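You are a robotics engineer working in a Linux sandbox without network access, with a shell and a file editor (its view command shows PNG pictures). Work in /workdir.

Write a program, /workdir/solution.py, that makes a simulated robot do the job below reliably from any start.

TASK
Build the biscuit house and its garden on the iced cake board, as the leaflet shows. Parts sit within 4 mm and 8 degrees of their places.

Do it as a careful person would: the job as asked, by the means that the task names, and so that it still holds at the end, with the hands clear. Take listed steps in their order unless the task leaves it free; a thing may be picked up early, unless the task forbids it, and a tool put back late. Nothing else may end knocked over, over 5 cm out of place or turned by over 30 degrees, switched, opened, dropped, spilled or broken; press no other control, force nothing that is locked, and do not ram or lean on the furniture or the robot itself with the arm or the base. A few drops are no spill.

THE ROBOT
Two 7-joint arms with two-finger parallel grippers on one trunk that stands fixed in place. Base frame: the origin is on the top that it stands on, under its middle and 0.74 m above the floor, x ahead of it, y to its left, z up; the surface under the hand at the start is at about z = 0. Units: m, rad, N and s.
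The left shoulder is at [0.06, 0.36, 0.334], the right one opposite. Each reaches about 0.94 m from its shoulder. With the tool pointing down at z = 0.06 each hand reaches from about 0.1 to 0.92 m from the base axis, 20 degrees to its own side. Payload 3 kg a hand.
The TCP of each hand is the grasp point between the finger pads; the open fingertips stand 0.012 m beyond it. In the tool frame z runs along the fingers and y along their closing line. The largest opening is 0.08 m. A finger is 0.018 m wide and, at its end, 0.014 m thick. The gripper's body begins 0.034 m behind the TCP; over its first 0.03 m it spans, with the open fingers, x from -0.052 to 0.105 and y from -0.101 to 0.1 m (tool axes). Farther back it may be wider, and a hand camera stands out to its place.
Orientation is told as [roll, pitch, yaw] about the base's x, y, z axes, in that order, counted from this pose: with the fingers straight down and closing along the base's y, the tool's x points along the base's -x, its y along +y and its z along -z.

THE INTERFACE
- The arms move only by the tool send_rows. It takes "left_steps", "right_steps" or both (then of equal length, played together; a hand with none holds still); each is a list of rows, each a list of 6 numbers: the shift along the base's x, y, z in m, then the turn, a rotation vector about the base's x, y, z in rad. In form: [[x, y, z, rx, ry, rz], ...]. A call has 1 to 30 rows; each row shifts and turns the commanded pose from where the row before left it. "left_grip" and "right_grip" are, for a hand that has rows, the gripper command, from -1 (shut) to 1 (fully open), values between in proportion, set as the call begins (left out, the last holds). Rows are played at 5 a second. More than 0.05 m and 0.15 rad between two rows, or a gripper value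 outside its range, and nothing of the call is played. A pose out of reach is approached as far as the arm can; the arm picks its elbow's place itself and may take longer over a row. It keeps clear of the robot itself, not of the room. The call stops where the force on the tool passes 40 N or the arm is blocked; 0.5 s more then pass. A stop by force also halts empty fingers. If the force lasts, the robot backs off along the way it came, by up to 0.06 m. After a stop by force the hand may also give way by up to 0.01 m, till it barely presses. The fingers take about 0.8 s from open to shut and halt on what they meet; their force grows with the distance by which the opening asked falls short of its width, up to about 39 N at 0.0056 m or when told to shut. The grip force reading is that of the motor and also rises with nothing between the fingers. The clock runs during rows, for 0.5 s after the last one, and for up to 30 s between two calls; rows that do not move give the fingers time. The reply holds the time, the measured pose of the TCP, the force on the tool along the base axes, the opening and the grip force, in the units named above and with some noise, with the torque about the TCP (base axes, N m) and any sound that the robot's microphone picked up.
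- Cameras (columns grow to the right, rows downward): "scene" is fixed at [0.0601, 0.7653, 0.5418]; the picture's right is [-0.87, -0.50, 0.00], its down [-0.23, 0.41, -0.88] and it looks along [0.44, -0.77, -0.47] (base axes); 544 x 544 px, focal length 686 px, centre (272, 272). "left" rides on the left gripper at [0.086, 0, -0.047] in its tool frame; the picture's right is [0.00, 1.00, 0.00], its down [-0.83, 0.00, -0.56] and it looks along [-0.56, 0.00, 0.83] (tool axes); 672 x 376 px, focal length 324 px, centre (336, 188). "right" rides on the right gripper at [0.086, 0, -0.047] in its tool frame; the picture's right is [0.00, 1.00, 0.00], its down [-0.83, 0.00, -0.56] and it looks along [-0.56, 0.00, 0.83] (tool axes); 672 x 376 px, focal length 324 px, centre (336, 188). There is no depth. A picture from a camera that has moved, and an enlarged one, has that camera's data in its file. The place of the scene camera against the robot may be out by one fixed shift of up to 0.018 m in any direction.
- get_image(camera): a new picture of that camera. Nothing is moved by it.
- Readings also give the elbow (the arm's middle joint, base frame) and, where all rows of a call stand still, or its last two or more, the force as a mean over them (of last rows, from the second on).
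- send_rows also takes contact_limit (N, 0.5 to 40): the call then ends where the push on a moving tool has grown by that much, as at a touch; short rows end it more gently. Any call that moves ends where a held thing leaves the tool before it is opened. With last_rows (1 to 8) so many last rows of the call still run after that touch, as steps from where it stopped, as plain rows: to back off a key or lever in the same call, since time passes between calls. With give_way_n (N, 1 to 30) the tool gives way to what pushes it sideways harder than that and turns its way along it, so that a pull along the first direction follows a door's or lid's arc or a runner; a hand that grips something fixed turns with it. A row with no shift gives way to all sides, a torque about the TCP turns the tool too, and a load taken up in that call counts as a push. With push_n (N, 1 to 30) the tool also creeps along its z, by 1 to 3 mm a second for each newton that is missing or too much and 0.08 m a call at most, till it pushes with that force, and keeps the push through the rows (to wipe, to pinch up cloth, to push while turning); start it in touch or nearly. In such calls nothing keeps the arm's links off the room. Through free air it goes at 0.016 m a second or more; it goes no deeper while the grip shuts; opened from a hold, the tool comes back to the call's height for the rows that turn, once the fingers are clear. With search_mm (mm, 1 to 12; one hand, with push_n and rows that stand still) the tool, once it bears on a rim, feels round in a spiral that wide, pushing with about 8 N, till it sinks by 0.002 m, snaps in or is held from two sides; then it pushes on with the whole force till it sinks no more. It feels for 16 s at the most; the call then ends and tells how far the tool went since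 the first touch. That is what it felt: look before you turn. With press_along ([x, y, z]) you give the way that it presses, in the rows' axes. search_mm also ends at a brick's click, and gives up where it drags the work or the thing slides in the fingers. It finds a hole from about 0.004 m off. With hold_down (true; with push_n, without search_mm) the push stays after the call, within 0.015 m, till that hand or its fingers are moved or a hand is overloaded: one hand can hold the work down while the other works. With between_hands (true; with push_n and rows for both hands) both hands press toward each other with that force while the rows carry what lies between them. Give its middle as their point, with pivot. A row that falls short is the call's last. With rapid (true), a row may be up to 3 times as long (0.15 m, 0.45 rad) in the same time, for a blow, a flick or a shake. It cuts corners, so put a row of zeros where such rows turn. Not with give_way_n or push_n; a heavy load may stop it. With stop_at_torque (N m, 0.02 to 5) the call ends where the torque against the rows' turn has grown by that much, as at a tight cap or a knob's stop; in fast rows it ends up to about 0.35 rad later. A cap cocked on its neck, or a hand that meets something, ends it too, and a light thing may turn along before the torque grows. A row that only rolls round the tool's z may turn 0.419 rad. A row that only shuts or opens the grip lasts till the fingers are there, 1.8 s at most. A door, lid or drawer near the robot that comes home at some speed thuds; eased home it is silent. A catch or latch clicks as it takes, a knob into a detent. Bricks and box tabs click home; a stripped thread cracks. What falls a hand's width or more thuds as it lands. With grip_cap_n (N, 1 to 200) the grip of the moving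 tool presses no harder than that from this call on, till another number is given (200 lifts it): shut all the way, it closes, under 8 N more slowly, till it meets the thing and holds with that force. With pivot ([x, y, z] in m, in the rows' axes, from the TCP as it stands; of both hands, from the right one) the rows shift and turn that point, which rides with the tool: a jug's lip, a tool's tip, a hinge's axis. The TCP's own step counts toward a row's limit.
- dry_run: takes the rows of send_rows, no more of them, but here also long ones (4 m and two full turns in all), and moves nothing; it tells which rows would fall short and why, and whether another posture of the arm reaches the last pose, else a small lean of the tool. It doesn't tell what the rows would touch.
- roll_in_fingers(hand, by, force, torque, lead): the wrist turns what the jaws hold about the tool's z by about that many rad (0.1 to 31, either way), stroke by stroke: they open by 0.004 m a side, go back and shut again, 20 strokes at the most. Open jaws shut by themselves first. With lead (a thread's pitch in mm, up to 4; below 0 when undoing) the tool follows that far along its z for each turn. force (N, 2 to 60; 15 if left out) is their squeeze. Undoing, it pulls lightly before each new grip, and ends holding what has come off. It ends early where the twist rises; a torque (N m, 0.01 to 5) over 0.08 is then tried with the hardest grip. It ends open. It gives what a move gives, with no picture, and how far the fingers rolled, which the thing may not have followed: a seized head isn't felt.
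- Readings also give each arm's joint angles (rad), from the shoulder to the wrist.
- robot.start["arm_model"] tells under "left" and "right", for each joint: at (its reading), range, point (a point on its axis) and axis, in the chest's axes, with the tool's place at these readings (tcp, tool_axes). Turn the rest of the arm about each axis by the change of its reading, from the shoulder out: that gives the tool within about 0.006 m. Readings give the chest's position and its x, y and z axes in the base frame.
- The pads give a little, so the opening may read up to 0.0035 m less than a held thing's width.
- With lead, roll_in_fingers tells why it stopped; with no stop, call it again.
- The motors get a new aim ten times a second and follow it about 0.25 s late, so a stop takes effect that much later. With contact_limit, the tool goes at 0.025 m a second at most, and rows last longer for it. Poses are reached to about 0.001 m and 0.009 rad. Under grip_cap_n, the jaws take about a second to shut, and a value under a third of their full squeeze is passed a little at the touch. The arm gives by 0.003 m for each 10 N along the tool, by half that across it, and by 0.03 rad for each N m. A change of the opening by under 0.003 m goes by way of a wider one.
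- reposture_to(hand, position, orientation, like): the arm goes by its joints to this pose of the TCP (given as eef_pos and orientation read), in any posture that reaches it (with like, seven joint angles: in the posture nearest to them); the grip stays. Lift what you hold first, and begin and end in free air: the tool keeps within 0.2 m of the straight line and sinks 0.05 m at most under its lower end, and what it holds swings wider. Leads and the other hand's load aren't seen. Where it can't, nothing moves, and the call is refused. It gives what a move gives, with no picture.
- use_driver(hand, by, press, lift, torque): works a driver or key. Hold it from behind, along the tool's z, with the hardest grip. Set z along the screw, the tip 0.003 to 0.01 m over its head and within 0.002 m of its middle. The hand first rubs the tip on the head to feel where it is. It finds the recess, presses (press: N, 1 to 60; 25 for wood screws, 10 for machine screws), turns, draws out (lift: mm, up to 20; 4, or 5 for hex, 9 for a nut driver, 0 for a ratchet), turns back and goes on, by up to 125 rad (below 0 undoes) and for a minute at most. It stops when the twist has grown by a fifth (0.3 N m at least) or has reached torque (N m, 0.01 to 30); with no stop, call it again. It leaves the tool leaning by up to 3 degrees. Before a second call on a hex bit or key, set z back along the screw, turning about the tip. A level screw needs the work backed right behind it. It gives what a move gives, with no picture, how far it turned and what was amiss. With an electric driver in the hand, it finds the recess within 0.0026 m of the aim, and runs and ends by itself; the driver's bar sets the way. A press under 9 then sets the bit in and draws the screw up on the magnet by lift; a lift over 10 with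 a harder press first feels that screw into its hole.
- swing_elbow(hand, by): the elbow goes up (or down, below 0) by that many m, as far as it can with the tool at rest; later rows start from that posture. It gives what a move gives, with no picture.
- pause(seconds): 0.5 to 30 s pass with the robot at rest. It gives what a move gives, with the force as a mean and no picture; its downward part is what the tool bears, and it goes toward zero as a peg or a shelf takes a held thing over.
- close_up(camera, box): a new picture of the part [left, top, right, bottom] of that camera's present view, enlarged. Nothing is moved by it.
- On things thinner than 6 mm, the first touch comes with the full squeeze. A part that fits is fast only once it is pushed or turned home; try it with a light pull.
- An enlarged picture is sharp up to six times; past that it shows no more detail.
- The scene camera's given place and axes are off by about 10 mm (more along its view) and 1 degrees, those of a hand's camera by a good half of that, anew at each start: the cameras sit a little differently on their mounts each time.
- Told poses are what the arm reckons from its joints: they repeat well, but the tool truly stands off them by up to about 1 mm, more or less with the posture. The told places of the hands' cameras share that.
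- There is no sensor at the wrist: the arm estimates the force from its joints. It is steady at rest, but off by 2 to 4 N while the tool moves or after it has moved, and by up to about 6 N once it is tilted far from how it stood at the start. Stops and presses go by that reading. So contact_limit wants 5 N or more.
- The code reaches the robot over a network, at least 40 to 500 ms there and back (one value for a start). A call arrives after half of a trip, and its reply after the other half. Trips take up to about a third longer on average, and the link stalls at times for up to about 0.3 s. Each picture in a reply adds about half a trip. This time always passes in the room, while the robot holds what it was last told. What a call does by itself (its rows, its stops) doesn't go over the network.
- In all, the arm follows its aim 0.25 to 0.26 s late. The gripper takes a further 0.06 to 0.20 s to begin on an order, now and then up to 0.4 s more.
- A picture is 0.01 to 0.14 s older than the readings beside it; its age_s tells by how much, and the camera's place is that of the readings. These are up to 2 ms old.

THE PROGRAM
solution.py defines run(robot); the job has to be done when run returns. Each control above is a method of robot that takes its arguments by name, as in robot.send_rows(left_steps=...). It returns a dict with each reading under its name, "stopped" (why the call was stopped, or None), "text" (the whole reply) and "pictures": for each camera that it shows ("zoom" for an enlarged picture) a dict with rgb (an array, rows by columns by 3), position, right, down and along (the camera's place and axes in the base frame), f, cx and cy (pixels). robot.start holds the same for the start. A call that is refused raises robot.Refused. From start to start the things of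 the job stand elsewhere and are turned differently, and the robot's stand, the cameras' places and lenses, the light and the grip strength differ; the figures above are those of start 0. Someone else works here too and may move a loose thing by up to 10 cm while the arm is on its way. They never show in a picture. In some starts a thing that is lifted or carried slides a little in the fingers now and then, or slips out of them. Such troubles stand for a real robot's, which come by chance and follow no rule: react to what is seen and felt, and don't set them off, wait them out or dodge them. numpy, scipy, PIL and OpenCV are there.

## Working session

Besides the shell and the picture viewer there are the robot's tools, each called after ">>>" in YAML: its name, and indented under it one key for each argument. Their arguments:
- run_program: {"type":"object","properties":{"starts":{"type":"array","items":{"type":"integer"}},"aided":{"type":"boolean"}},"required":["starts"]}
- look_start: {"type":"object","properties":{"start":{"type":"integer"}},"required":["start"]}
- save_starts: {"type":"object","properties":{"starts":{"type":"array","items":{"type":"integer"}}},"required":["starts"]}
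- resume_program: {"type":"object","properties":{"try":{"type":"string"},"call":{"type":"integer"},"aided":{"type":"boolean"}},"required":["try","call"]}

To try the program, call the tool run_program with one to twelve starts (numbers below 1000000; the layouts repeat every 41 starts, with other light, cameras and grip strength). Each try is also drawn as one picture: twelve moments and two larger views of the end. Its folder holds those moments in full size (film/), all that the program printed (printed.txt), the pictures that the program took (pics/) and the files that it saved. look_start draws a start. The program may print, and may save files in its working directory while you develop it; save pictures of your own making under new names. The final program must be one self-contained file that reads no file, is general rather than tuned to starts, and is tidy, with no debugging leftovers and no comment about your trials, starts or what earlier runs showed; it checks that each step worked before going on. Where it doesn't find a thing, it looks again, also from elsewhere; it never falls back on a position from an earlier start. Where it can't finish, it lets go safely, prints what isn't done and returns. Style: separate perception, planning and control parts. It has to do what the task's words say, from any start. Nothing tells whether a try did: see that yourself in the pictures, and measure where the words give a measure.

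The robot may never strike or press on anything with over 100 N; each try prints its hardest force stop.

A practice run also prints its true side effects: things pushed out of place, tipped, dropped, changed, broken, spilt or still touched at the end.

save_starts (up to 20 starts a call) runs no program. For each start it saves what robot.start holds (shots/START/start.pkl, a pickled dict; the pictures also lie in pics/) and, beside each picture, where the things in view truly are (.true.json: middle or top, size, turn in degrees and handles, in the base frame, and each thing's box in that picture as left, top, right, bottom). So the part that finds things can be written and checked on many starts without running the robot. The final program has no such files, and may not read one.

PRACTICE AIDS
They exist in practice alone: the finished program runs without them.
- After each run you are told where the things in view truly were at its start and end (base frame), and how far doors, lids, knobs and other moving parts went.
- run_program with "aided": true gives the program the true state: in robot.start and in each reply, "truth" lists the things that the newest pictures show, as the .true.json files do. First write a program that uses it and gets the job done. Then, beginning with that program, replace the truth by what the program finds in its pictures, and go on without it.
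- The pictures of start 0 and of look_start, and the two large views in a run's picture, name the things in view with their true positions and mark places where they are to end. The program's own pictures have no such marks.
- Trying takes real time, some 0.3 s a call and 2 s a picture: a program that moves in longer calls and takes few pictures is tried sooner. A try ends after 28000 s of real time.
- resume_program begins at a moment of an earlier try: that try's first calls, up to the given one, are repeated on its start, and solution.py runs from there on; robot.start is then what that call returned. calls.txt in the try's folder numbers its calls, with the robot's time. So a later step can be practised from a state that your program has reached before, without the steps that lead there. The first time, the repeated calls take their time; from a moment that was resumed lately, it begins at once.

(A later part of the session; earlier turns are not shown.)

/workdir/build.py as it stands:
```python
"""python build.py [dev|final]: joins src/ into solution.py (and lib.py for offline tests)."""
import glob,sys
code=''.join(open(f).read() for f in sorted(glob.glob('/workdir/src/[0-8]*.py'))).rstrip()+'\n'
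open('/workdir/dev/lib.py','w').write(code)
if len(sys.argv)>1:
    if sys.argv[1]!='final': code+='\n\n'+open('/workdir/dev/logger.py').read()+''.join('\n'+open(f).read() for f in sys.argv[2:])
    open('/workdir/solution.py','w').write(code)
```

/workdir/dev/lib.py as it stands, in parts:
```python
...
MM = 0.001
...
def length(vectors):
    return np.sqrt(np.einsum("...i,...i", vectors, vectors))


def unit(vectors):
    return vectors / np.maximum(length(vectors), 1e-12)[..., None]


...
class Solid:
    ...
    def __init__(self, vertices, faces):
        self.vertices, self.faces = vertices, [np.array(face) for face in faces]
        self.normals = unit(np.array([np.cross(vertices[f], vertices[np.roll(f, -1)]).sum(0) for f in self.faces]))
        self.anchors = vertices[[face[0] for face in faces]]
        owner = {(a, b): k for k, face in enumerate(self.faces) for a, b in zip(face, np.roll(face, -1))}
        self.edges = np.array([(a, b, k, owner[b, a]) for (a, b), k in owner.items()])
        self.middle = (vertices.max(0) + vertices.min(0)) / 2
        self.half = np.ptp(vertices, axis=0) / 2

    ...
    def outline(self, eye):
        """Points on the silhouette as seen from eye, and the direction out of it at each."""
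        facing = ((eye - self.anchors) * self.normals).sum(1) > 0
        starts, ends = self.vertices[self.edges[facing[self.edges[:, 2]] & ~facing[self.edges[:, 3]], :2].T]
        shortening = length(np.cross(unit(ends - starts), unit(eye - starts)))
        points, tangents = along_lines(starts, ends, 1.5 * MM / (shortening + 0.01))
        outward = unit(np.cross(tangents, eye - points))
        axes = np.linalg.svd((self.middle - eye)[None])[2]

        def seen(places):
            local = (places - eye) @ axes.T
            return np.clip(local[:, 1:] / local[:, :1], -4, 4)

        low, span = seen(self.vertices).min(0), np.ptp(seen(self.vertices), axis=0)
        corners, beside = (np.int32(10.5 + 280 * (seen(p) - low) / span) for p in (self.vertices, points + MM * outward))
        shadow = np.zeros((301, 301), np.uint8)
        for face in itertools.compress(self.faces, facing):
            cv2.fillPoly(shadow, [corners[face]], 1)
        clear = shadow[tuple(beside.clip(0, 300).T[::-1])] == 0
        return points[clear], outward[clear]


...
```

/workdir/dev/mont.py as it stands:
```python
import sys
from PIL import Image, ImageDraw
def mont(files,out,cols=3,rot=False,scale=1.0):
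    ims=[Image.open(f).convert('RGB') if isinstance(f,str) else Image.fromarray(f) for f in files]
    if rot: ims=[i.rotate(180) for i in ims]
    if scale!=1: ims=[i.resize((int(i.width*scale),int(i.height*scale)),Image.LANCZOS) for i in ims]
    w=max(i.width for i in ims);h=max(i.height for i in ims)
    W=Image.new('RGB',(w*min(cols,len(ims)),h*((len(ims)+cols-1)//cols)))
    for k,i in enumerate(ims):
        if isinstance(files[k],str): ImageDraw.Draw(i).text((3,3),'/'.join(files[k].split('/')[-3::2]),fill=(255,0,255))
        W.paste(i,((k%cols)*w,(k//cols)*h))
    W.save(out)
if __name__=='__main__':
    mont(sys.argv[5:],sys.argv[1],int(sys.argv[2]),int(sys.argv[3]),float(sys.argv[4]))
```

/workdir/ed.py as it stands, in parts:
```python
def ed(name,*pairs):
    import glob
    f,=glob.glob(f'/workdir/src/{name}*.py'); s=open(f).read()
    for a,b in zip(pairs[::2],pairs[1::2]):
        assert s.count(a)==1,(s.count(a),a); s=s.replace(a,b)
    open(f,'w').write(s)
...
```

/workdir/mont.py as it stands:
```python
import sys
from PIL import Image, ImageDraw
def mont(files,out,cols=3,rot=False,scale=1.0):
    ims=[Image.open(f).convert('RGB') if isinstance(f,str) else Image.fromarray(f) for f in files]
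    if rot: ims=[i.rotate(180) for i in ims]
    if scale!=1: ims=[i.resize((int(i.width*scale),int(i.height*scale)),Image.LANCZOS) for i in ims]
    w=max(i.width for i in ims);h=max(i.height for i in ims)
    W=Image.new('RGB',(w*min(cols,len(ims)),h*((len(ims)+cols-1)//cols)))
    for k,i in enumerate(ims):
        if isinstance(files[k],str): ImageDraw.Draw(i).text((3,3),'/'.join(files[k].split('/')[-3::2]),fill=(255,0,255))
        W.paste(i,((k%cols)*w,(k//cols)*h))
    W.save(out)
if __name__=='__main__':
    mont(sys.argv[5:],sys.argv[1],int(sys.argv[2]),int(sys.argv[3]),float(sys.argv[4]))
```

```bash
cd /workdir; cat src/60_task.py; cat dev/logger.py; cat lg.sh
```

```text
# ======================================================================================
# Control: the job
# ======================================================================================

TRIES = 6
ROUGHLY = (25 * MM, 45 * DEGREE)
CLOSE_ENOUGH = (3 * MM, 5 * DEGREE)

# Views as (bearing, dip) in degrees: of the board for the left camera (the right one mirrors them),
# and of points round the board (mm) that together take in the whole work area.
BOARD_VIEWS = [(0, 85), (-45, 70), (-90, 40), (-150, 55), (0, 40), (60, 55)]
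SURVEY = [((0, 290), [(-90, 70), (0, 55), (-45, 55), (60, 70)]),
          ((-190, 40), [(-150, 70), (-90, 70)]),
          ((-190, -170), [(-120, 55), (90, 70), (180, 70)]),
          ((40, -320), [(-90, 70), (0, 55), (-45, 55), (60, 70)])]


def heading(bearing, dip):
    """The wish to look in a certain direction."""
    direction = turn(Z * bearing * DEGREE) @ turn(Y * dip * DEGREE) @ X
    return lambda along: 4 * angle(along, direction) ** 2


def is_near(tool, planned):
    """Whether a plan still holds for a corrected tool pose."""
    change = difference(planned, tool)
    return length(change[:3]) < 4 * MM and length(change[3:]) < 6 * DEGREE


class Builder:
    """Does the job step by step, and checks each step by sight and by touch."""

    def __init__(self, robot):
        self.body = Body(robot)
        self.world = None
        self.claimed = []  # postures that the arm with a part is about to pass through
        self.last_seen = None  # where a part went missing

    # ---- Getting about ----------------------------------------------------------------

    def space(self, hand, without=None, other_parked=False):
        body, other = self.body, OTHER[hand]
        postures = [PARKED if other_parked and other not in body.held else body.posture(other)]
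        if other in body.held:
            postures += self.claimed
        other_arm = body.arms[other].balls(np.array(postures), body.on_tool(other))
        return Space(self.world, body.arms[hand], other_arm, without or body.load(hand))

    def travel(self, hand, posture):
        """Bring an arm to a posture by a free route."""
        if np.abs(self.body.posture(hand) - posture).max() < 0.02:
            return
        refused = []
        for _ in range(TRIES):
            route = self.space(hand).route(self.body.posture(hand), posture, self.body.on_tool(hand), refused)
            if route is None:
                break
            for stop in route[1:]:
                if not self.body.swing(hand, stop):
                    refused.append(stop)
                    break
            else:
                return
        raise Setback(f"there is no free route for the {hand} arm")

    def park(self, hand):
        if hand not in self.body.held and np.abs(self.body.posture(hand) - PARKED).max() > 0.15:
            self.travel(hand, PARKED)

    def look(self, points, wish, distance=0.3, hands=HANDS, focus=None):
        """A view of points from a free hand, from the direction that best meets a wish."""
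        def option(hand):
            yield 0.3 * (np.abs(self.body.posture(hand) - PARKED).max() < 0.15)
            return (yield from self.space(hand, other_parked=True).viewpoint(
                self.body.posture(hand), points, wish, distance))

        choice = choose(option(hand) for hand in hands if hand not in self.body.held)
        if choice is None:
            raise Setback("there is no place to look from")
        hand, posture = choice
        self.park(OTHER[hand])
        self.travel(hand, posture)
        return self.body.view(hand, focus)

    # ---- Finding things ---------------------------------------------------------------

    def find_board(self):
        """Look down from high over the table till the board is seen, then learn it and the cameras exactly."""
        body = self.body
        for x, y in ((0.38, 0.03), (0.36, -0.1), (0.4, 0.2), (0.5, 0.05)):
            body.glide("left", pose((x, y, 0.36), turn(0.5 * Y) @ TOOL_DOWN))
            fit = see_board(body.view("left"), np.arange(0, 360, 4) * DEGREE)
            yaw = np.arctan2(fit.pose[1, 0], fit.pose[0, 0])
            fit = see_board(body.view("left", apply(fit.pose, MARKS.vertices)), [yaw])
            if fit.good and fit.count > 100:
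                break
        else:
            raise Setback("the cake board is not to be seen")
        self.world = World(levelled(fit.pose))
        marks, sightings = apply(self.world.board, MARKS.vertices), {}
        for hand, side in zip(HANDS, (1, -1)):
            for bearing, dip in BOARD_VIEWS:
                view = self.look(marks, heading(side * bearing, dip), 0.26, [hand], marks)
                fit = see_board(view, [yaw])
                if fit.good:
                    sightings[view] = fit.pose
            if sum(view.lens is body.lenses[hand] for view in sightings) < 2:
                raise Setback(f"the {hand} camera does not make out the board")
        self.world = World(calibrate(sightings))
        return list(sightings)

    def survey(self):
        """Views of the whole work area."""
        return [self.look(apply(self.world.board, np.array([(x, y, 0)]) * MM), heading(*way))
                for (x, y), ways in SURVEY for way in ways]

    def explore(self):
        views = self.find_board() + self.survey()
        self.world = World(recalibrate(views, self.world.board))
        check_slots(views, self.world)
        take_stock(views, self.world)

    def seek(self):
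        """Look for the missing parts: round where one was last seen, then everywhere."""
        views, first = [], RANDOM.uniform(0, 360)
        if self.last_seen is not None:
            below = np.array([(*self.last_seen[:2], self.world.board[2, 3])])
            views = [self.look(below, heading(first + bearing, 65)) for bearing in range(0, 360, 90)]
            take_stock(views, self.world)
        if self.world.missing():
            take_stock(views + self.survey(), self.world)

    def lose(self, part, why):
        self.world.parts.remove(part)
        self.last_seen = part.middle
        raise Setback(why)

    def look_round(self, part, bearings):
        """Close views of a part from several sides."""
        first = np.degrees(np.arctan2(*(part.middle - self.world.board[:3, 3])[1::-1])) + RANDOM.uniform(-20, 20)
        return [self.look(part.points, heading(first + bearing, 45), 0.22, focus=part.points) for bearing in bearings]

    def measure(self, part, leeway, views):
        """Bring a part's pose up to date from views; tells whether it is there."""
        fit = track(part.kind, part.pose, leeway, views, self.world.cloud(part))
        if fit.good:
            part.pose = part.kind.like(fit.pose, part.pose)
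        return fit.good

    def confirm(self, part, views):
        """Measure a resting part, from several other sides if these views do not show it."""
        leeway = leeway_at_rest(part.kind, part.pose)
        if views and self.measure(part, leeway, views):
            return
        if not self.measure(part, 3 * leeway, self.look_round(part, (-70, 0, 70))):
            self.lose(part, "it is not where it was")

    # ---- Taking and setting down ------------------------------------------------------

    def take(self, transfer):
        body, hand, part, stance = self.body, transfer.hand, transfer.part, transfer.taking
        seat = inverse(stance.tool) @ part.pose
        self.park(OTHER[hand])
        body.set_fingers(hand, stance.opening)
        self.travel(hand, stance.postures[0])
        fit = track(part.kind, part.pose, slack((2, 2, 0.7), 0.5), [body.view(hand, part.points)], self.world.cloud(part))
        tool = shifted(stance.tool, part.kind.middle(fit.pose) - part.middle)
        if not fit.good or not is_near(tool, stance.tool):
            self.confirm(part, [])
            raise Setback("it is not quite where it was")
        body.glide(hand, shifted(tool, 0.6 * stance.way_in), GENTLE)
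        arrived = body.feel(hand, tool)
        if arrived:
            body.set_fingers(hand, 0, part.kind.squeeze)
        if not arrived or abs(body.opening(hand) - transfer.grip.width) > 3.5 * MM:
            body.set_fingers(hand, stance.opening)
            body.glide(hand, shifted(tool, stance.way_in), GENTLE)
            raise Setback("the fingers did not get round it")
        body.held[hand] = part, seat
        body.glide(hand, shifted(tool, stance.way_out), GENTLE)

    def check_hold(self, hand):
        part = self.body.load(hand)
        if self.body.opening(hand) < 2 * MM:
            del self.body.held[hand]
            self.lose(part, "it slipped out of the fingers")

    def measure_held(self, hand, views):
        """Learn how a part sits in the fingers."""
        self.check_hold(hand)
        part, tool = self.body.load(hand), self.body.tool(hand)
        if not self.measure(part, leeway_in_hand(part, tool), views):
            raise Setback("it is not to be made out in the fingers")
        self.body.held[hand] = part, inverse(tool) @ part.pose

    def set_down(self, transfer):
        body, hand, part, kind = self.body, transfer.hand, transfer.part, transfer.part.kind
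        self.check_hold(hand)
        grip = Grip(inverse(body.held[hand][1]), transfer.grip.width)
        space = self.space(hand, other_parked=True)
        stance = choose([space.setting(kind, grip, [transfer.goal @ twin for twin in kind.twins])])
        if stance is None:
            aside = choose([space.aside(kind, grip)])
            transfer.goal = transfer.goal if aside is None else aside
            raise Setback("it cannot be set down there as it is held")
        self.claimed = []
        self.park(OTHER[hand])
        self.travel(hand, stance.postures[0])
        self.claimed = list(stance.postures)
        self.check_hold(hand)
        self.measure_held(hand, [self.watch(hand), body.view(hand, part.points)])
        tool = kind.like(stance.tool @ inverse(grip.tool), part.pose) @ inverse(body.held[hand][1])
        if not is_near(tool, stance.tool):
            raise Setback("it has slid in the fingers")
        body.glide(hand, shifted(tool, (kind.sinks + 10) * MM * Z), GENTLE)
        self.measure_held(hand, [body.view(side, part.points) for side in HANDS])
        tool = kind.like(stance.tool @ inverse(grip.tool), part.pose) @ inverse(body.held[hand][1])
        body.glide(hand, shifted(tool, (kind.sinks + 4) * MM * Z), GENTLE)
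        if not body.feel(hand, tool):
            body.glide(hand, shifted(tool, stance.way_in), GENTLE)
            raise Setback("it met something on the way down")
        body.set_fingers(hand, stance.opening)
        del body.held[hand]
        body.glide(hand, shifted(tool, stance.way_out), GENTLE)
        part.pose = kind.like(transfer.goal, part.pose)
        self.confirm(part, [body.view(side, part.points) for side in HANDS])

    def watch(self, hand):
        """A view by the other hand of what this one holds, across the line of its own camera."""
        part, tool = self.body.load(hand), self.body.tool(hand)
        own = unit(part.middle - apply(tool, CAMERA[:3, 3]))
        face = part.pose[:3, 1] * part.kind.is_plate

        def wish(along):
            return 2 * (along @ own) ** 2 + 5 * (1 - max(abs(along @ face), abs(own @ face))) ** 2 + (along[2] + 0.4) ** 2

        return self.look(part.points, wish, 0.24, focus=part.points)

    # ---- The leaflet's steps ----------------------------------------------------------

    def sitting(self, kind, goal, within=CLOSE_ENOUGH):
        """The parts that sit at a place."""
        return [part for part in self.world.parts if part.kind is kind and part not in map(self.body.load, HANDS)
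                and np.less(kind.offset(part.pose, goal), within).all()]

    def plan(self, kind, goal):
        """Choose a part, a hand and a grip that bring it to its place, or else onto its foot."""
        if self.world.missing():
            self.seek()
        used = [part for other, frame in PLACES for part in self.sitting(other, self.world.board @ frame, ROUGHLY)]
        parts = self.sitting(kind, goal, ROUGHLY) or [p for p in self.world.parts if p.kind is kind and p not in used]
        for part in parts:
            if not kind.is_plate and part not in used:
                views = self.look_round(part, (-45, 45))
                fit = fit_resting(kind, part.pose, views, self.world, self.world.cloud(part))
                if not fit.good:
                    self.lose(part, "it is not where it was")
                part.pose = fit.pose
        spaces = [(self.space(hand, part, other_parked=True), part) for hand in HANDS for part in parts]
        transfer = choose(space.transfer(part, grip, goal) for space, part in spaces for grip in grips(kind))
        transfer = transfer or choose(space.regrip(part, grip) for space, part in spaces for grip in grips(kind))
        if transfer is None:
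            raise Setback("no grip brings it to its place")
        return transfer

    def fill(self, kind, goal):
        """See to it that a part of a kind sits at a place."""
        transfer = None
        for _ in range(TRIES):
            if self.sitting(kind, goal):
                return
            try:
                if not self.body.held:
                    transfer = self.plan(kind, goal)
                    self.take(transfer)
                self.set_down(transfer)
            except Setback as setback:
                print(f"{kind.name}: {setback}")
        if not self.sitting(kind, goal):
            raise Setback(f"the {kind.name} could not be brought to its place")

    def build(self):
        self.explore()
        for kind, frame in PLACES:
            self.fill(kind, self.world.board @ frame)
        for hand in HANDS:
            self.park(hand)


def run(robot):
    Builder(robot).build()
# ---- development logger ----
np.set_printoptions(suppress=True,linewidth=200)
import pickle as _pk, time as _tm, traceback as _tb
def _fmt(T): return '%s %s'%((T[:3,3]*1e3).round(1),Rotation.from_matrix(T[:3,:3]).as_euler('xyz',degrees=True).round(1))
def _ff(f): return 'None' if f is None else '%s sup %.2f n %d rough %.2f doubt %.2f'%(_fmt(f.pose),f.support,f.count,f.roughness,f.doubt*1e3)
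_S=dict(n=0,calls=0,truth={},builder=None); _LOG=open('log.txt','w')
def _log(*a): print('[%d %.0fs cpu%.0f]'%(_S['calls'],_S.get('clock',0),_tm.process_time()),*a,file=_LOG,flush=True)
_call0=Body._call
def _call1(self,control,**a):
    _S['calls']+=1
    try: r=_call0(self,control,**a)
    except self.robot.Refused as e: _S['calls']-=1; _log('REFUSED',e,a.get('hand') and self.posture(a['hand']),np.round(a.get('like',0),2)); raise
    _S['clock']=self.readings['clock']; _S['lasttruth']=r.get('truth')
    h=a.get('hand') or ('left' if 'left_steps' in a else 'right')
    odd={k:v for k,v in r.items() if not k.startswith(('left_','right_','chest')) and k not in ('clock','text','pictures','truth','taken') and v is not None and 'allow a turn' not in k}
    if control=='reposture_to':
        _log('  repost',h,np.round(a['like'],2),'dq %.2f'%np.abs(self.posture(h)-a['like']).max(),((self.tool(h)[:3,3]-a['position'])*1e3).round(1),'w',self.opening(h),odd or '')
    elif control=='send_rows':
        rows=np.array(a[h+'_steps'])
        _log('  rows',h,len(rows),(rows.sum(0)*1e3).round(1),{k:round(v,2) for k,v in a.items() if 'steps' not in k},'->',r[h+'_eef_pos'],r[h+'_orientation'],'F',r[h+'_ft_force'],'w',self.opening(h),r[h+'_finger_force'],odd or '')
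    return r
Body._call=_call1
_view0=View.__init__
def _view1(self,picture,lens,q,rb):
    _view0(self,picture,lens,q,rb); self.n=_S['n']; _S['n']+=1; b=_S['builder']
    hand=[h for h in HANDS if b.body.lenses[h] is lens][0]
    p=dict(picture); p['rgb']=cv2.imencode('.png',np.asarray(p['rgb'],'u1'))[1]
    w=b.world
    _pk.dump(dict(picture=p,hand=hand,balls=rb.astype('f4'),mount=lens.mount,offsets=lens.arm.offsets,gains=lens.gains,truth=_S.get('lasttruth'),call=_S['calls'],q=b.body.posture(hand),
        board=w and w.board,parts=w and [(q.kind.name,q.pose) for q in w.parts]),open('v%03d.pkl'%self.n,'wb'))
    _log('  view',self.n,hand,'f %.0f'%self.focal,'eye',self.eye.round(3),'along',self.frame[:3,2].round(2))
View.__init__=_view1
_b0=Builder.__init__
def _b1(self,robot): _S['builder']=self; _b0(self,robot)
Builder.__init__=_b1
def _wrap(name,say):
    f=globals()[name]
    def g(*a,**k):
        r=f(*a,**k); _log(name,say(r,*a)); return r
    globals()[name]=g
_wrap('see_board',lambda r,*a:_ff(r))
_wrap('calibrate',lambda r,s:_fmt(r)+''.join('\n     %s %s %s'%(h,_fmt(l.mount),(l.arm.offsets*1e3).round(1)) for h,l in _S['builder'].body.lenses.items()))
_wrap('search',lambda r,k,v,*a:'%s %s'%(k.name,_ff(r)))
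def _saytrack(r,k,g,l,v,c,*a):
    _pk.dump(dict(kind=k.name,guess=g,leeway=l,views=[(x.n,None) for x in v],cloud=c.astype('f4'),result=r.pose),open('t%03d_%s.pkl'%(_S['calls'],k.name.split()[0]),'wb'))
    return '%s %s %s moved %s'%(k.name,[x.n for x in v],_ff(r),_fmt(inverse(g)@r.pose))
_wrap('track',_saytrack)
_wrap('fit_resting',lambda r,k,*a:'%s %s'%(k.name,_ff(r)))
def _eul(T): return Rotation.from_matrix(T[:3,:3]@TOOL_DOWN).as_euler('xyz',degrees=True).round()
def _meth(name,say):
    f=getattr(Builder,name)
    def g(self,*a,**k):
        _log('>>',name,say(*a))
        try: return f(self,*a,**k)
        except Setback as e: _log('!!',name,e); raise
    setattr(Builder,name,g)
_meth('fill',lambda k,g:'%s %s'%(k.name,_fmt(g)))
_meth('take',lambda t:'%s %s grip %s tool %s q %s'%(t.hand,_fmt(t.part.pose),(t.grip.tool[:3,3]*1e3).round(),_eul(t.taking.tool),t.taking.postures[1].round(1)))
for _n in ('set_down','plan','seek'): _meth(_n,lambda *a:'')
_run0=run
def run(robot):
    try: _run0(robot)
    except Exception: print(_tb.format_exc()[-200:]); _log(_tb.format_exc())
    print('calls',_S['calls'],'views',_S['n'],'clock',_S.get('clock'),'cpu %.0f'%_tm.process_time())
#!/bin/bash
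# lg.sh RUN FROM TO [grep -v pattern]
awk -v a=$2 -v b=$3 '{ if (substr($1,1,1)=="[") n=substr($1,2)+0; if (n>=a && n<=b) print }' /workdir/runs/$1/log.txt | grep -v -E "${4:-XXXX}" | sed -E "s/ +/ /g; s/\[ /[/g; s/ [0-9]+s cpu[0-9]+\]/]/; s/'grip_cap_n'/cap/; s/'contact_limit'/lim/; s/\{'stopped': .stopped in (row [0-9]+) \((left|right) hand\): the force on the tool changed.*/TOUCH \1/; s/ \{\} / /" | cut -c1-${5:-200}
```

```bash
cd /workdir; ls runs; ls runs/011_start1 | head -30; ls runs/011_start1/film; cat dev/plans.py; cat dev/tv.py; cat dev/tr.py; cat dev/mock.py; cat ed.py; df -h . | tail -1
```

```text
002_start1
006_start0
007_start0
008_start0
009_start0
009_start11
009_start16
009_start37
009_start5
009_start7
010_start0
011_start0
011_start1
011_start2
calls.txt
film
film.png
log.txt
pics
printed.txt
solution.py
t060_wall.pkl
t069_wall.pkl
t072_wall.pkl
t079_wall.pkl
t083_wall.pkl
t093_wall.pkl
t096_wall.pkl
t102_wall.pkl
t108_gable.pkl
t118_gable.pkl
t121_gable.pkl
t128_gable.pkl
t133_gable.pkl
t143_gable.pkl
t146_gable.pkl
t153_gable.pkl
t157_door.pkl
t167_door.pkl
t170_door.pkl
t176_door.pkl
t183_roof.pkl
t194_roof.pkl
t197_roof.pkl
00_0s.png
01_22s.png
02_48s.png
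03_67s.png
04_108s.png
05_138s.png
06_179s.png
07_230s.png
08_293s.png
09_344s.png
10_429s.png
11_511s.png
import sys,time; sys.path.insert(0,'/workdir/dev')
from mock import *
verbose='-v' in sys.argv
for n in [int(a) for a in sys.argv[1:] if a[0]!='-']:
    m=Mock(n); b=Builder(m); W=b.world=true_world(n); print('start',n,tri.offset(n))
    done=[]
    for kind,goal in PLACES:
        goal=W.board@goal; t=time.time()
        parts=[p for p in W.parts if p.kind is kind and p not in done]
        if not parts: W.parts.append(Part(kind,goal)); done.append(W.parts[-1]); continue
        sp={(h,p):b.space(h,p,True) for h in HANDS for p in parts}
        plan=choose(s.transfer(p,g,goal) for (h,p),s in sp.items() for g in grips(kind)); direct=plan is not None
        plan=plan or choose(s.regrip(p,g) for (h,p),s in sp.items() for g in grips(kind))
        if plan:
            e=lambda T:Rotation.from_matrix(T[:3,:3]@TOOL_DOWN).as_euler('xyz',degrees=True).round()
            st=choose([sp[plan.hand,plan.part].setting(kind,plan.grip,[plan.goal@t for t in kind.twins])])
            if verbose or not direct or not st or time.time()-t>6: print('%-16s %5s %.1fs'%(kind.name,plan.hand,time.time()-t),plan.part.pose[:2,3].round(2),(plan.grip.tool[:3,3]*1e3).round(),'take',e(plan.taking.tool),'set',st and e(st.tool),'' if direct else 'ASIDE %s tilt %.0f'%(plan.goal[:3,3].round(3),angle(plan.goal[:3,2],Z)/DEGREE))
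        else: print(kind.name,'NO PLAN %.1fs'%(time.time()-t),fmt(parts[0].pose))
        p=plan.part if plan else parts[0]; p.pose=goal; done.append(p)
"""tv.py RUN call… : re-run and draw the track calls with these call numbers"""
import sys,os; sys.path.insert(0,'/workdir/dev')
from viz import *
def load(run,f):
    d=pickle.load(open(f,'rb')); V=[]
    for n,c in d['views']: v=vload(run,n); V.append(v)
    return d,KINDS[d['kind']],V
def err(run,k,T,V):
    sk=apply(T,k.skin); c=apply(T,(k.skin.max(0)+k.skin.min(0))/2)
    ts=[t for v in V for t in v.d['truth'] or [] if k.name in t['name'] and length(c-t['centre'])<.02]
    if not ts: return None
    t=ts[-1]; return '%s yaw %+.1f tilt %.1f/%d'%(((c-t['centre'])*1e3).round(1),(np.degrees(np.arctan2(T[1,0],T[0,0]))-t['yaw']+90)%180-90,angle(T[:3,2],Z)/DEGREE,t['tilt'])
if __name__=='__main__':
    run=sys.argv[1]; ims=[]
    for f in sorted(glob.glob(f'/workdir/runs/{run}/t[0-9]*.pkl')):
        c=f.split('/')[-1][1:].split('_')[0]
        if len(sys.argv)>2 and str(int(c)) not in sys.argv[2:]: continue
        d,k,V=load(run,f); r=track(k,d['guess'],d['leeway'],V,d['cloud'].astype(float))
        print(c,k.name,[v.n for v in V],'old',err(run,k,d['result'],V),'new',err(run,k,r.pose,V) or fmt(r.pose),'sup %.2f n %d r %.2f d %.1f'%(r.support,r.count,r.roughness,r.doubt*1e3))
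        if len(sys.argv)>2: ims+=[draw(v,[(k,r.pose)],d['cloud'].astype(float),k=1) for v in V]
    if ims: show(ims,cols=2)
import sys; sys.path.insert(0,'/workdir/dev')
from viz import *
run=sys.argv[1]; seen=set()
for n in range(len(glob.glob(f'/workdir/runs/{run}/v*.pkl'))):
    d=rec(run,n)
    for t in d['truth'] or []:
        key=(t['name'],tuple(t['centre']),t['yaw'],t['tilt'])
        if any(a in t['name'] for a in sys.argv[2:]) and key not in seen: seen.add(key); print('v',n,'call',d['call'],*key)
"""Kinematic stand-in for the robot."""
import sys; sys.path.insert(0,'/workdir/dev')
from viz import *
import tri
class Mock:
    class Refused(Exception): pass
    def __init__(s,n):
        s.start=tri.start(n); s.arms={h:Arm(s.start,h) for h in HANDS}; s.q={h:s.arms[h].zero.copy() for h in HANDS}; s.w={h:.08 for h in HANDS}; s.n=0
    def out(s):
        o={'stopped':None}; s.n+=1
        for h in HANDS:
            T=s.arms[h].tool(s.q[h]); o[h+'_eef_pos']=T[:3,3]; o[h+'_orientation']=Rotation.from_matrix(T[:3,:3]@TOOL_DOWN).as_euler('xyz'); o[h+'_joint angles']=s.q[h]; o[h+'_gripper_width']=s.w[h]
        return o
    def reposture_to(s,hand,position,orientation,like): s.q[hand]=np.array(like); return s.out()
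    def send_rows(s,**a):
        for h in HANDS:
            if h+'_grip' in a: s.w[h]=max(0.006,(a[h+'_grip']+1)*.04)
            for r in a.get(h+'_steps',[]):
                T=s.arms[h].tool(s.q[h]); s.q[h]=s.arms[h].approach(s.q[h][None],pose(T[:3,3]+r[:3],turn(r[3:])@T[:3,:3]))[0][0]
        return s.out()
def true_world(n):
    o=tri.offset(n); W=World(pose(o+[0.355,-0.005,0.0226]))
    for kind,xs,ys in ((WALL,(240,286),(285,)),(ROOF,(332,378),(285,)),(GABLE,(424,470),(285,)),(FENCE,(360,),(-240,-345)),(SHORT_TREE,(415,),(-240,-345)),(TALL_TREE,(470,),(-240,-345)),(DOOR,(305,),(-240,))):
        for x in xs:
            for y in ys: W.parts.append(Part(kind,shifted(spot(x,y,10,90),o)))
    for t in tri.things(n):
        for k in (CHIMNEY,ORANGE,PURPLE,YELLOW):
            if k.name in t['name']:
                R=turn(Z*t['yaw']*DEGREE)@turn(X*t['tilt']*DEGREE); T=pose(np.array(t['centre'])-R@k.solid.middle,R); T[2,3]+=t['foot_top_z'][0]-apply(T,k.skin)[:,2].min(); W.parts.append(Part(k,T))
    return W
def ed(name,*pairs):
    import glob
    f,=glob.glob(f'/workdir/src/{name}*.py'); s=open(f).read()
    for a,b in zip(pairs[::2],pairs[1::2]):
        assert s.count(a)==1,(s.count(a),a); s=s.replace(a,b)
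    open(f,'w').write(s)
def cut(name,a,b,new):
    """replace from marker a up to (not including) marker b"""
    import glob
    f,=glob.glob(f'/workdir/src/{name}*.py'); s=open(f).read()
    assert s.count(a)==1,(s.count(a),a); i=s.index(a); j=s.index(b,i+1) if b else len(s)
    open(f,'w').write(s[:i]+new+s[j:])
/dev/vda        252G  2.1G   80G   3% /
```

View /workdir/start0/pics/000_scene.png

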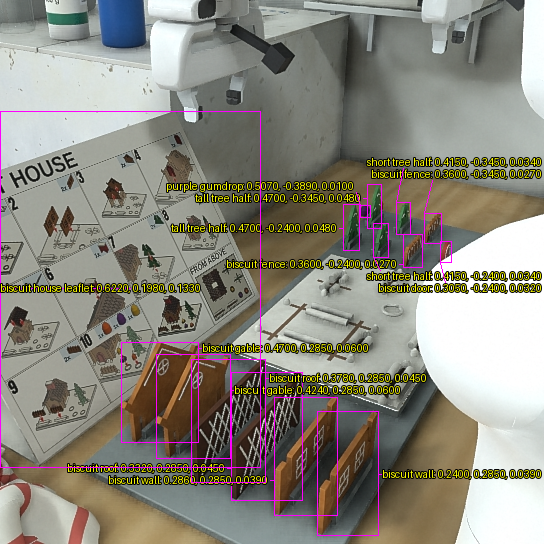

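```bash
cd /workdir; cat dev/viz.py; cat > /tmp/e.py <<'E'
from ed import *
ed('00','''        self.normals = unit(np.array([np.cross(vertices[f], vertices[np.roll(f, -1)]).sum(0) for f in self.faces]))
''','''        areas = np.array([np.cross(vertices[f], vertices[np.roll(f, -1)]).sum(0) / 2 for f in self.faces])
        rims = np.array([length(vertices[f] - vertices[np.roll(f, -1)]).sum() for f in self.faces])
        self.normals, self.broad = unit(areas), length(areas) / rims > 5 * MM
''',
'''        """Points on the silhouette as seen from eye, and the direction out of it at each."""
        facing = ((eye - self.anchors) * self.normals).sum(1) > 0
        starts, ends = self.vertices[self.edges[facing[self.edges[:, 2]] & ~facing[self.edges[:, 3]], :2].T]
''','''        """Points on the silhouette as seen from eye, and the direction out of it at each.

        The edges of a broad face that is seen at a glancing angle are left out, since its colour pales.
        """
        facing = ((eye - self.anchors) * self.normals).sum(1) > 0
        plain = facing & ~(self.broad & (self.normals @ unit(eye - self.middle) < 0.25))
        starts, ends = self.vertices[self.edges[plain[self.edges[:, 2]] & ~facing[self.edges[:, 3]], :2].T]
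''')
E
python - < /tmp/e.py; python build.py; python dev/tv.py 011_start1 | cut -c1-170
```

```text
import numpy as np, cv2, sys
sys.path.insert(0,'/workdir'); sys.path.insert(0,'/workdir/dev')
from lib import *
from mont import mont
def draw(view, items, cloud=np.zeros((0,3)), k=2, reach=1.2e-3):
    im=cv2.resize(np.clip(view.rgb*1.25,0,255).astype('u1'),None,fx=k,fy=k,interpolation=cv2.INTER_CUBIC)
    for it in items:
        kind,frame=it[:2]
        p,o,d,f,t=borders(view,kind,frame,reach,it[2] if len(it)>2 else cloud)
        if not len(p): continue
        for u,ff,dd,tt in zip((view.project(p)[0]+.5)*k-.5,f,d,t):
            c=(0,255,255) if ff and abs(dd)<reach else (255,0,255) if tt else (0,0,255)
            cv2.circle(im,tuple(int(round(x)) for x in u),1,c,-1)
    return im
def show(ims,out='/tmp/a.png',cols=2,scale=1.0): mont(ims,out,cols,True,scale)
def fmt(T): return '%s %s'%((T[:3,3]*1e3).round(1),Rotation.from_matrix(T[:3,:3]).as_euler('xyz',degrees=True).round(1))
def ff(f): return 'None' if f is None else '%s sup %.2f n %d rough %.2f doubt %.2f'%(fmt(f.pose),f.support,f.count,f.roughness,f.doubt*1e3)
import pickle,glob
KINDS={k.name:k for k,_ in PLACES}
def rec(run,n): return pickle.load(open(f'/workdir/runs/{run}/v{n:03d}.pkl','rb'))
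import tri,functools
@functools.lru_cache
def start0():
    s=tri.start(0); s.pop('pictures'); return s
def mklens(d):
    a=Arm(start0(),d['hand']); a.offsets=d.get('offsets',np.zeros(7)); return Lens(a,d['mount'],d['gains'])
def lenses(run):
    L={}
    for f in sorted(glob.glob(f'/workdir/runs/{run}/v*.pkl'))[::-1]:
        d=pickle.load(open(f,'rb')); L.setdefault(d['hand'],mklens(d))
        if len(L)==2: return L
def vload(run,n,L=None):
    d=rec(run,n); p=d['picture']; p['rgb']=cv2.imdecode(p['rgb'],1)
    v=View(p,L[d['hand']] if L else mklens(d),d['q'],d['balls'].astype(float)); v.d=d; v.n=n; return v
def truths(run,ns):
    T={}
    for n in ns:
        for t in rec(run,n)['truth'] or []: T[t['name'],tuple(t['centre'])]=t
    return list(T.values())
060 wall [23] old [-1.4 -0.8 -0.4] yaw +0.1 tilt 0.2/0 new [-1.4 -0.8 -0.4] yaw +0.1 tilt 0.3/0 sup 1.00 n 175 r 0.15 d 1.3
069 wall [24, 25] old [ 0.  -0.7 -0.8] yaw -0.1 tilt 0.6/0 new [ 0.1 -0.8 -0.7] yaw -0.1 tilt 0.7/0 sup 1.00 n 339 r 0.07 d 0.8
072 wall [26, 27] old [-0.4 -0.5 -1.2] yaw -0.1 tilt 0.4/1 new [ 0.  -0.6 -1. ] yaw -0.1 tilt 0.7/1 sup 1.00 n 330 r 0.09 d 0.8
079 wall [28, 29] old [ 0.  -1.2 -0.6] yaw +0.2 tilt 0.6/0 new [ 0.4 -1.  -0.5] yaw +0.3 tilt 0.6/0 sup 0.99 n 396 r 0.13 d 0.7
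083 wall [30] old [-0.4  0.6 -0.4] yaw +0.1 tilt 0.2/0 new [-0.3  0.5 -0.4] yaw +0.1 tilt 0.2/0 sup 1.00 n 200 r 0.16 d 1.2
093 wall [31, 32] old [-0.2  1.5 -0.4] yaw +2.1 tilt 0.3/0 new [-0.   1.3 -0.5] yaw +2.1 tilt 0.3/0 sup 1.00 n 273 r 0.15 d 1.1
096 wall [33, 34] old [ 0.4 -0.5 -0.1] yaw -0.1 tilt 0.5/0 new [ 0.6 -0.5 -0. ] yaw +0.6 tilt 0.3/0 sup 1.00 n 246 r 0.20 d 1.4
102 wall [35, 36] old [-0.3 -1.3 -0.5] yaw -0.5 tilt 0.3/0 new [ 0.  -1.4 -0.6] yaw -0.4 tilt 0.4/0 sup 1.00 n 356 r 0.14 d 0.6
108 gable [37] old [ 1. -0. -1.] yaw -0.0 tilt 0.3/0 new [ 1. -0. -1.] yaw -0.0 tilt 0.3/0 sup 1.00 n 154 r 0.11 d 1.2
118 gable [38, 39] old [-0.2  0.3  0.3] yaw +0.4 tilt 0.7/1 new [ 0.1 -1.4  1.2] yaw +0.4 tilt 0.7/1 sup 0.99 n 227 r 0.13 d 1.1
121 gable [40, 41] old [-0.3  0.6 -1.4] yaw -0.3 tilt 0.5/0 new [-0.6 -0.1 -0. ] yaw -0.6 tilt 0.8/0 sup 0.97 n 204 r 0.23 d 1.1
128 gable [42, 43] old [-0.5 -0.6 -0.6] yaw +0.2 tilt 0.2/0 new [-1.  -0.4 -0. ] yaw +0.2 tilt 0.5/0 sup 0.98 n 192 r 0.13 d 0.8
133 gable [44] old [ 0.1 -0.  -1.1] yaw -0.0 tilt 0.1/0 new [ 0.1 -0.1 -1.1] yaw -0.0 tilt 0.1/0 sup 1.00 n 148 r 0.06 d 1.2
143 gable [45, 46] old [-0.4 -0.5  0.1] yaw +0.3 tilt 0.3/0 new [-0.4 -1.   0.6] yaw +0.4 tilt 0.4/0 sup 1.00 n 313 r 0.09 d 0.9
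146 gable [47, 48] old [-0.   0.2 -0.7] yaw +0.1 tilt 0.6/0 new [ 0.1 -1.3  1.6] yaw +0.3 tilt 0.6/0 sup 1.00 n 279 r 0.11 d 1.0
153 gable [49, 50] old [-0.6 -0.1 -0.2] yaw +0.2 tilt 0.1/0 new [-0.5 -0.4  0.2] yaw +0.2 tilt 0.2/0 sup 0.96 n 236 r 0.20 d 0.7
157 door [51] old [ 1.8 -0.5  0.3] yaw +0.2 tilt 1.1/0 new [-0.2 -0.9  0.3] yaw +0.2 tilt 0.5/0 sup 1.00 n 28 r 0.05 d 1.0
167 door [52, 53] old [ 0.2 -0.   0.4] yaw -0.3 tilt 0.3/0 new [ 0.3 -0.   0.4] yaw -0.2 tilt 0.7/0 sup 1.00 n 37 r 0.12 d 1.3
170 door [54, 55] old [ 0.4 -0.5 -1.1] yaw +0.1 tilt 0.4/0 new [ 0.4 -0.5 -1.2] yaw +0.1 tilt 0.4/0 sup 1.00 n 12 r 0.11 d 2.4
176 door [56, 57] old [-1.6 -0.5  0. ] yaw +0.2 tilt 3.5/0 new [-0.8 -0.1  0. ] yaw +0.1 tilt 1.8/0 sup 0.79 n 31 r 0.34 d 1.3
183 roof [58] old [-0.   0.2 -0.8] yaw -0.0 tilt 0.2/0 new [-0.   0.1 -0.8] yaw -0.0 tilt 0.2/0 sup 1.00 n 162 r 0.04 d 1.3
194 roof [59, 60] old [ 0.2  0.2 -0.2] yaw +0.5 tilt 49.7/50 new [-0.5 -1.   1. ] yaw +0.5 tilt 49.8/50 sup 1.00 n 254 r 0.09 d 0.9
197 roof [61, 62] old [-0.2  0.1 -0.1] yaw -0.2 tilt 50.0/50 new [-0.8 -0.6  0.5] yaw -0.2 tilt 50.0/50 sup 0.98 n 255 r 0.12 d 0.9
203 roof [63, 64] old [-0.6 -0.4 -0.8] yaw +0.1 tilt 49.8/50 new [-1.6 -1.2  0.1] yaw +0.2 tilt 49.7/50 sup 0.91 n 351 r 0.18 d 0.8
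212 roof [65] old [ 0.7 -0.7 -0.5] yaw +0.0 tilt 0.1/0 new [ 0.7 -0.7 -0.5] yaw +0.0 tilt 0.1/0 sup 1.00 n 128 r 0.05 d 1.3
225 roof [66, 67] old [-0.5  0.2 -0.2] yaw +0.2 tilt 49.8/50 new [-0.7  0.4 -0.2] yaw +0.2 tilt 49.9/50 sup 1.00 n 352 r 0.05 d 0.9
228 roof [68, 69] old [0.  0.1 0.1] yaw -0.1 tilt 49.8/50 new [-0.2  0.2 -0.1] yaw -0.1 tilt 49.9/50 sup 1.00 n 355 r 0.07 d 0.9
234 roof [70, 71] old [-0.8  0.3 -1.1] yaw +0.1 tilt 49.9/50 new [-1.   0.2 -1.1] yaw +0.2 tilt 49.9/50 sup 0.97 n 306 r 0.10 d 0.9
256 chimney [74] old [-0.7 -0.8 -0.2] yaw +0.1 tilt 0.5/0 new [-0.7 -0.8 -0.2] yaw +0.1 tilt 0.5/0 sup 1.00 n 111 r 0.26 d 1.1
```

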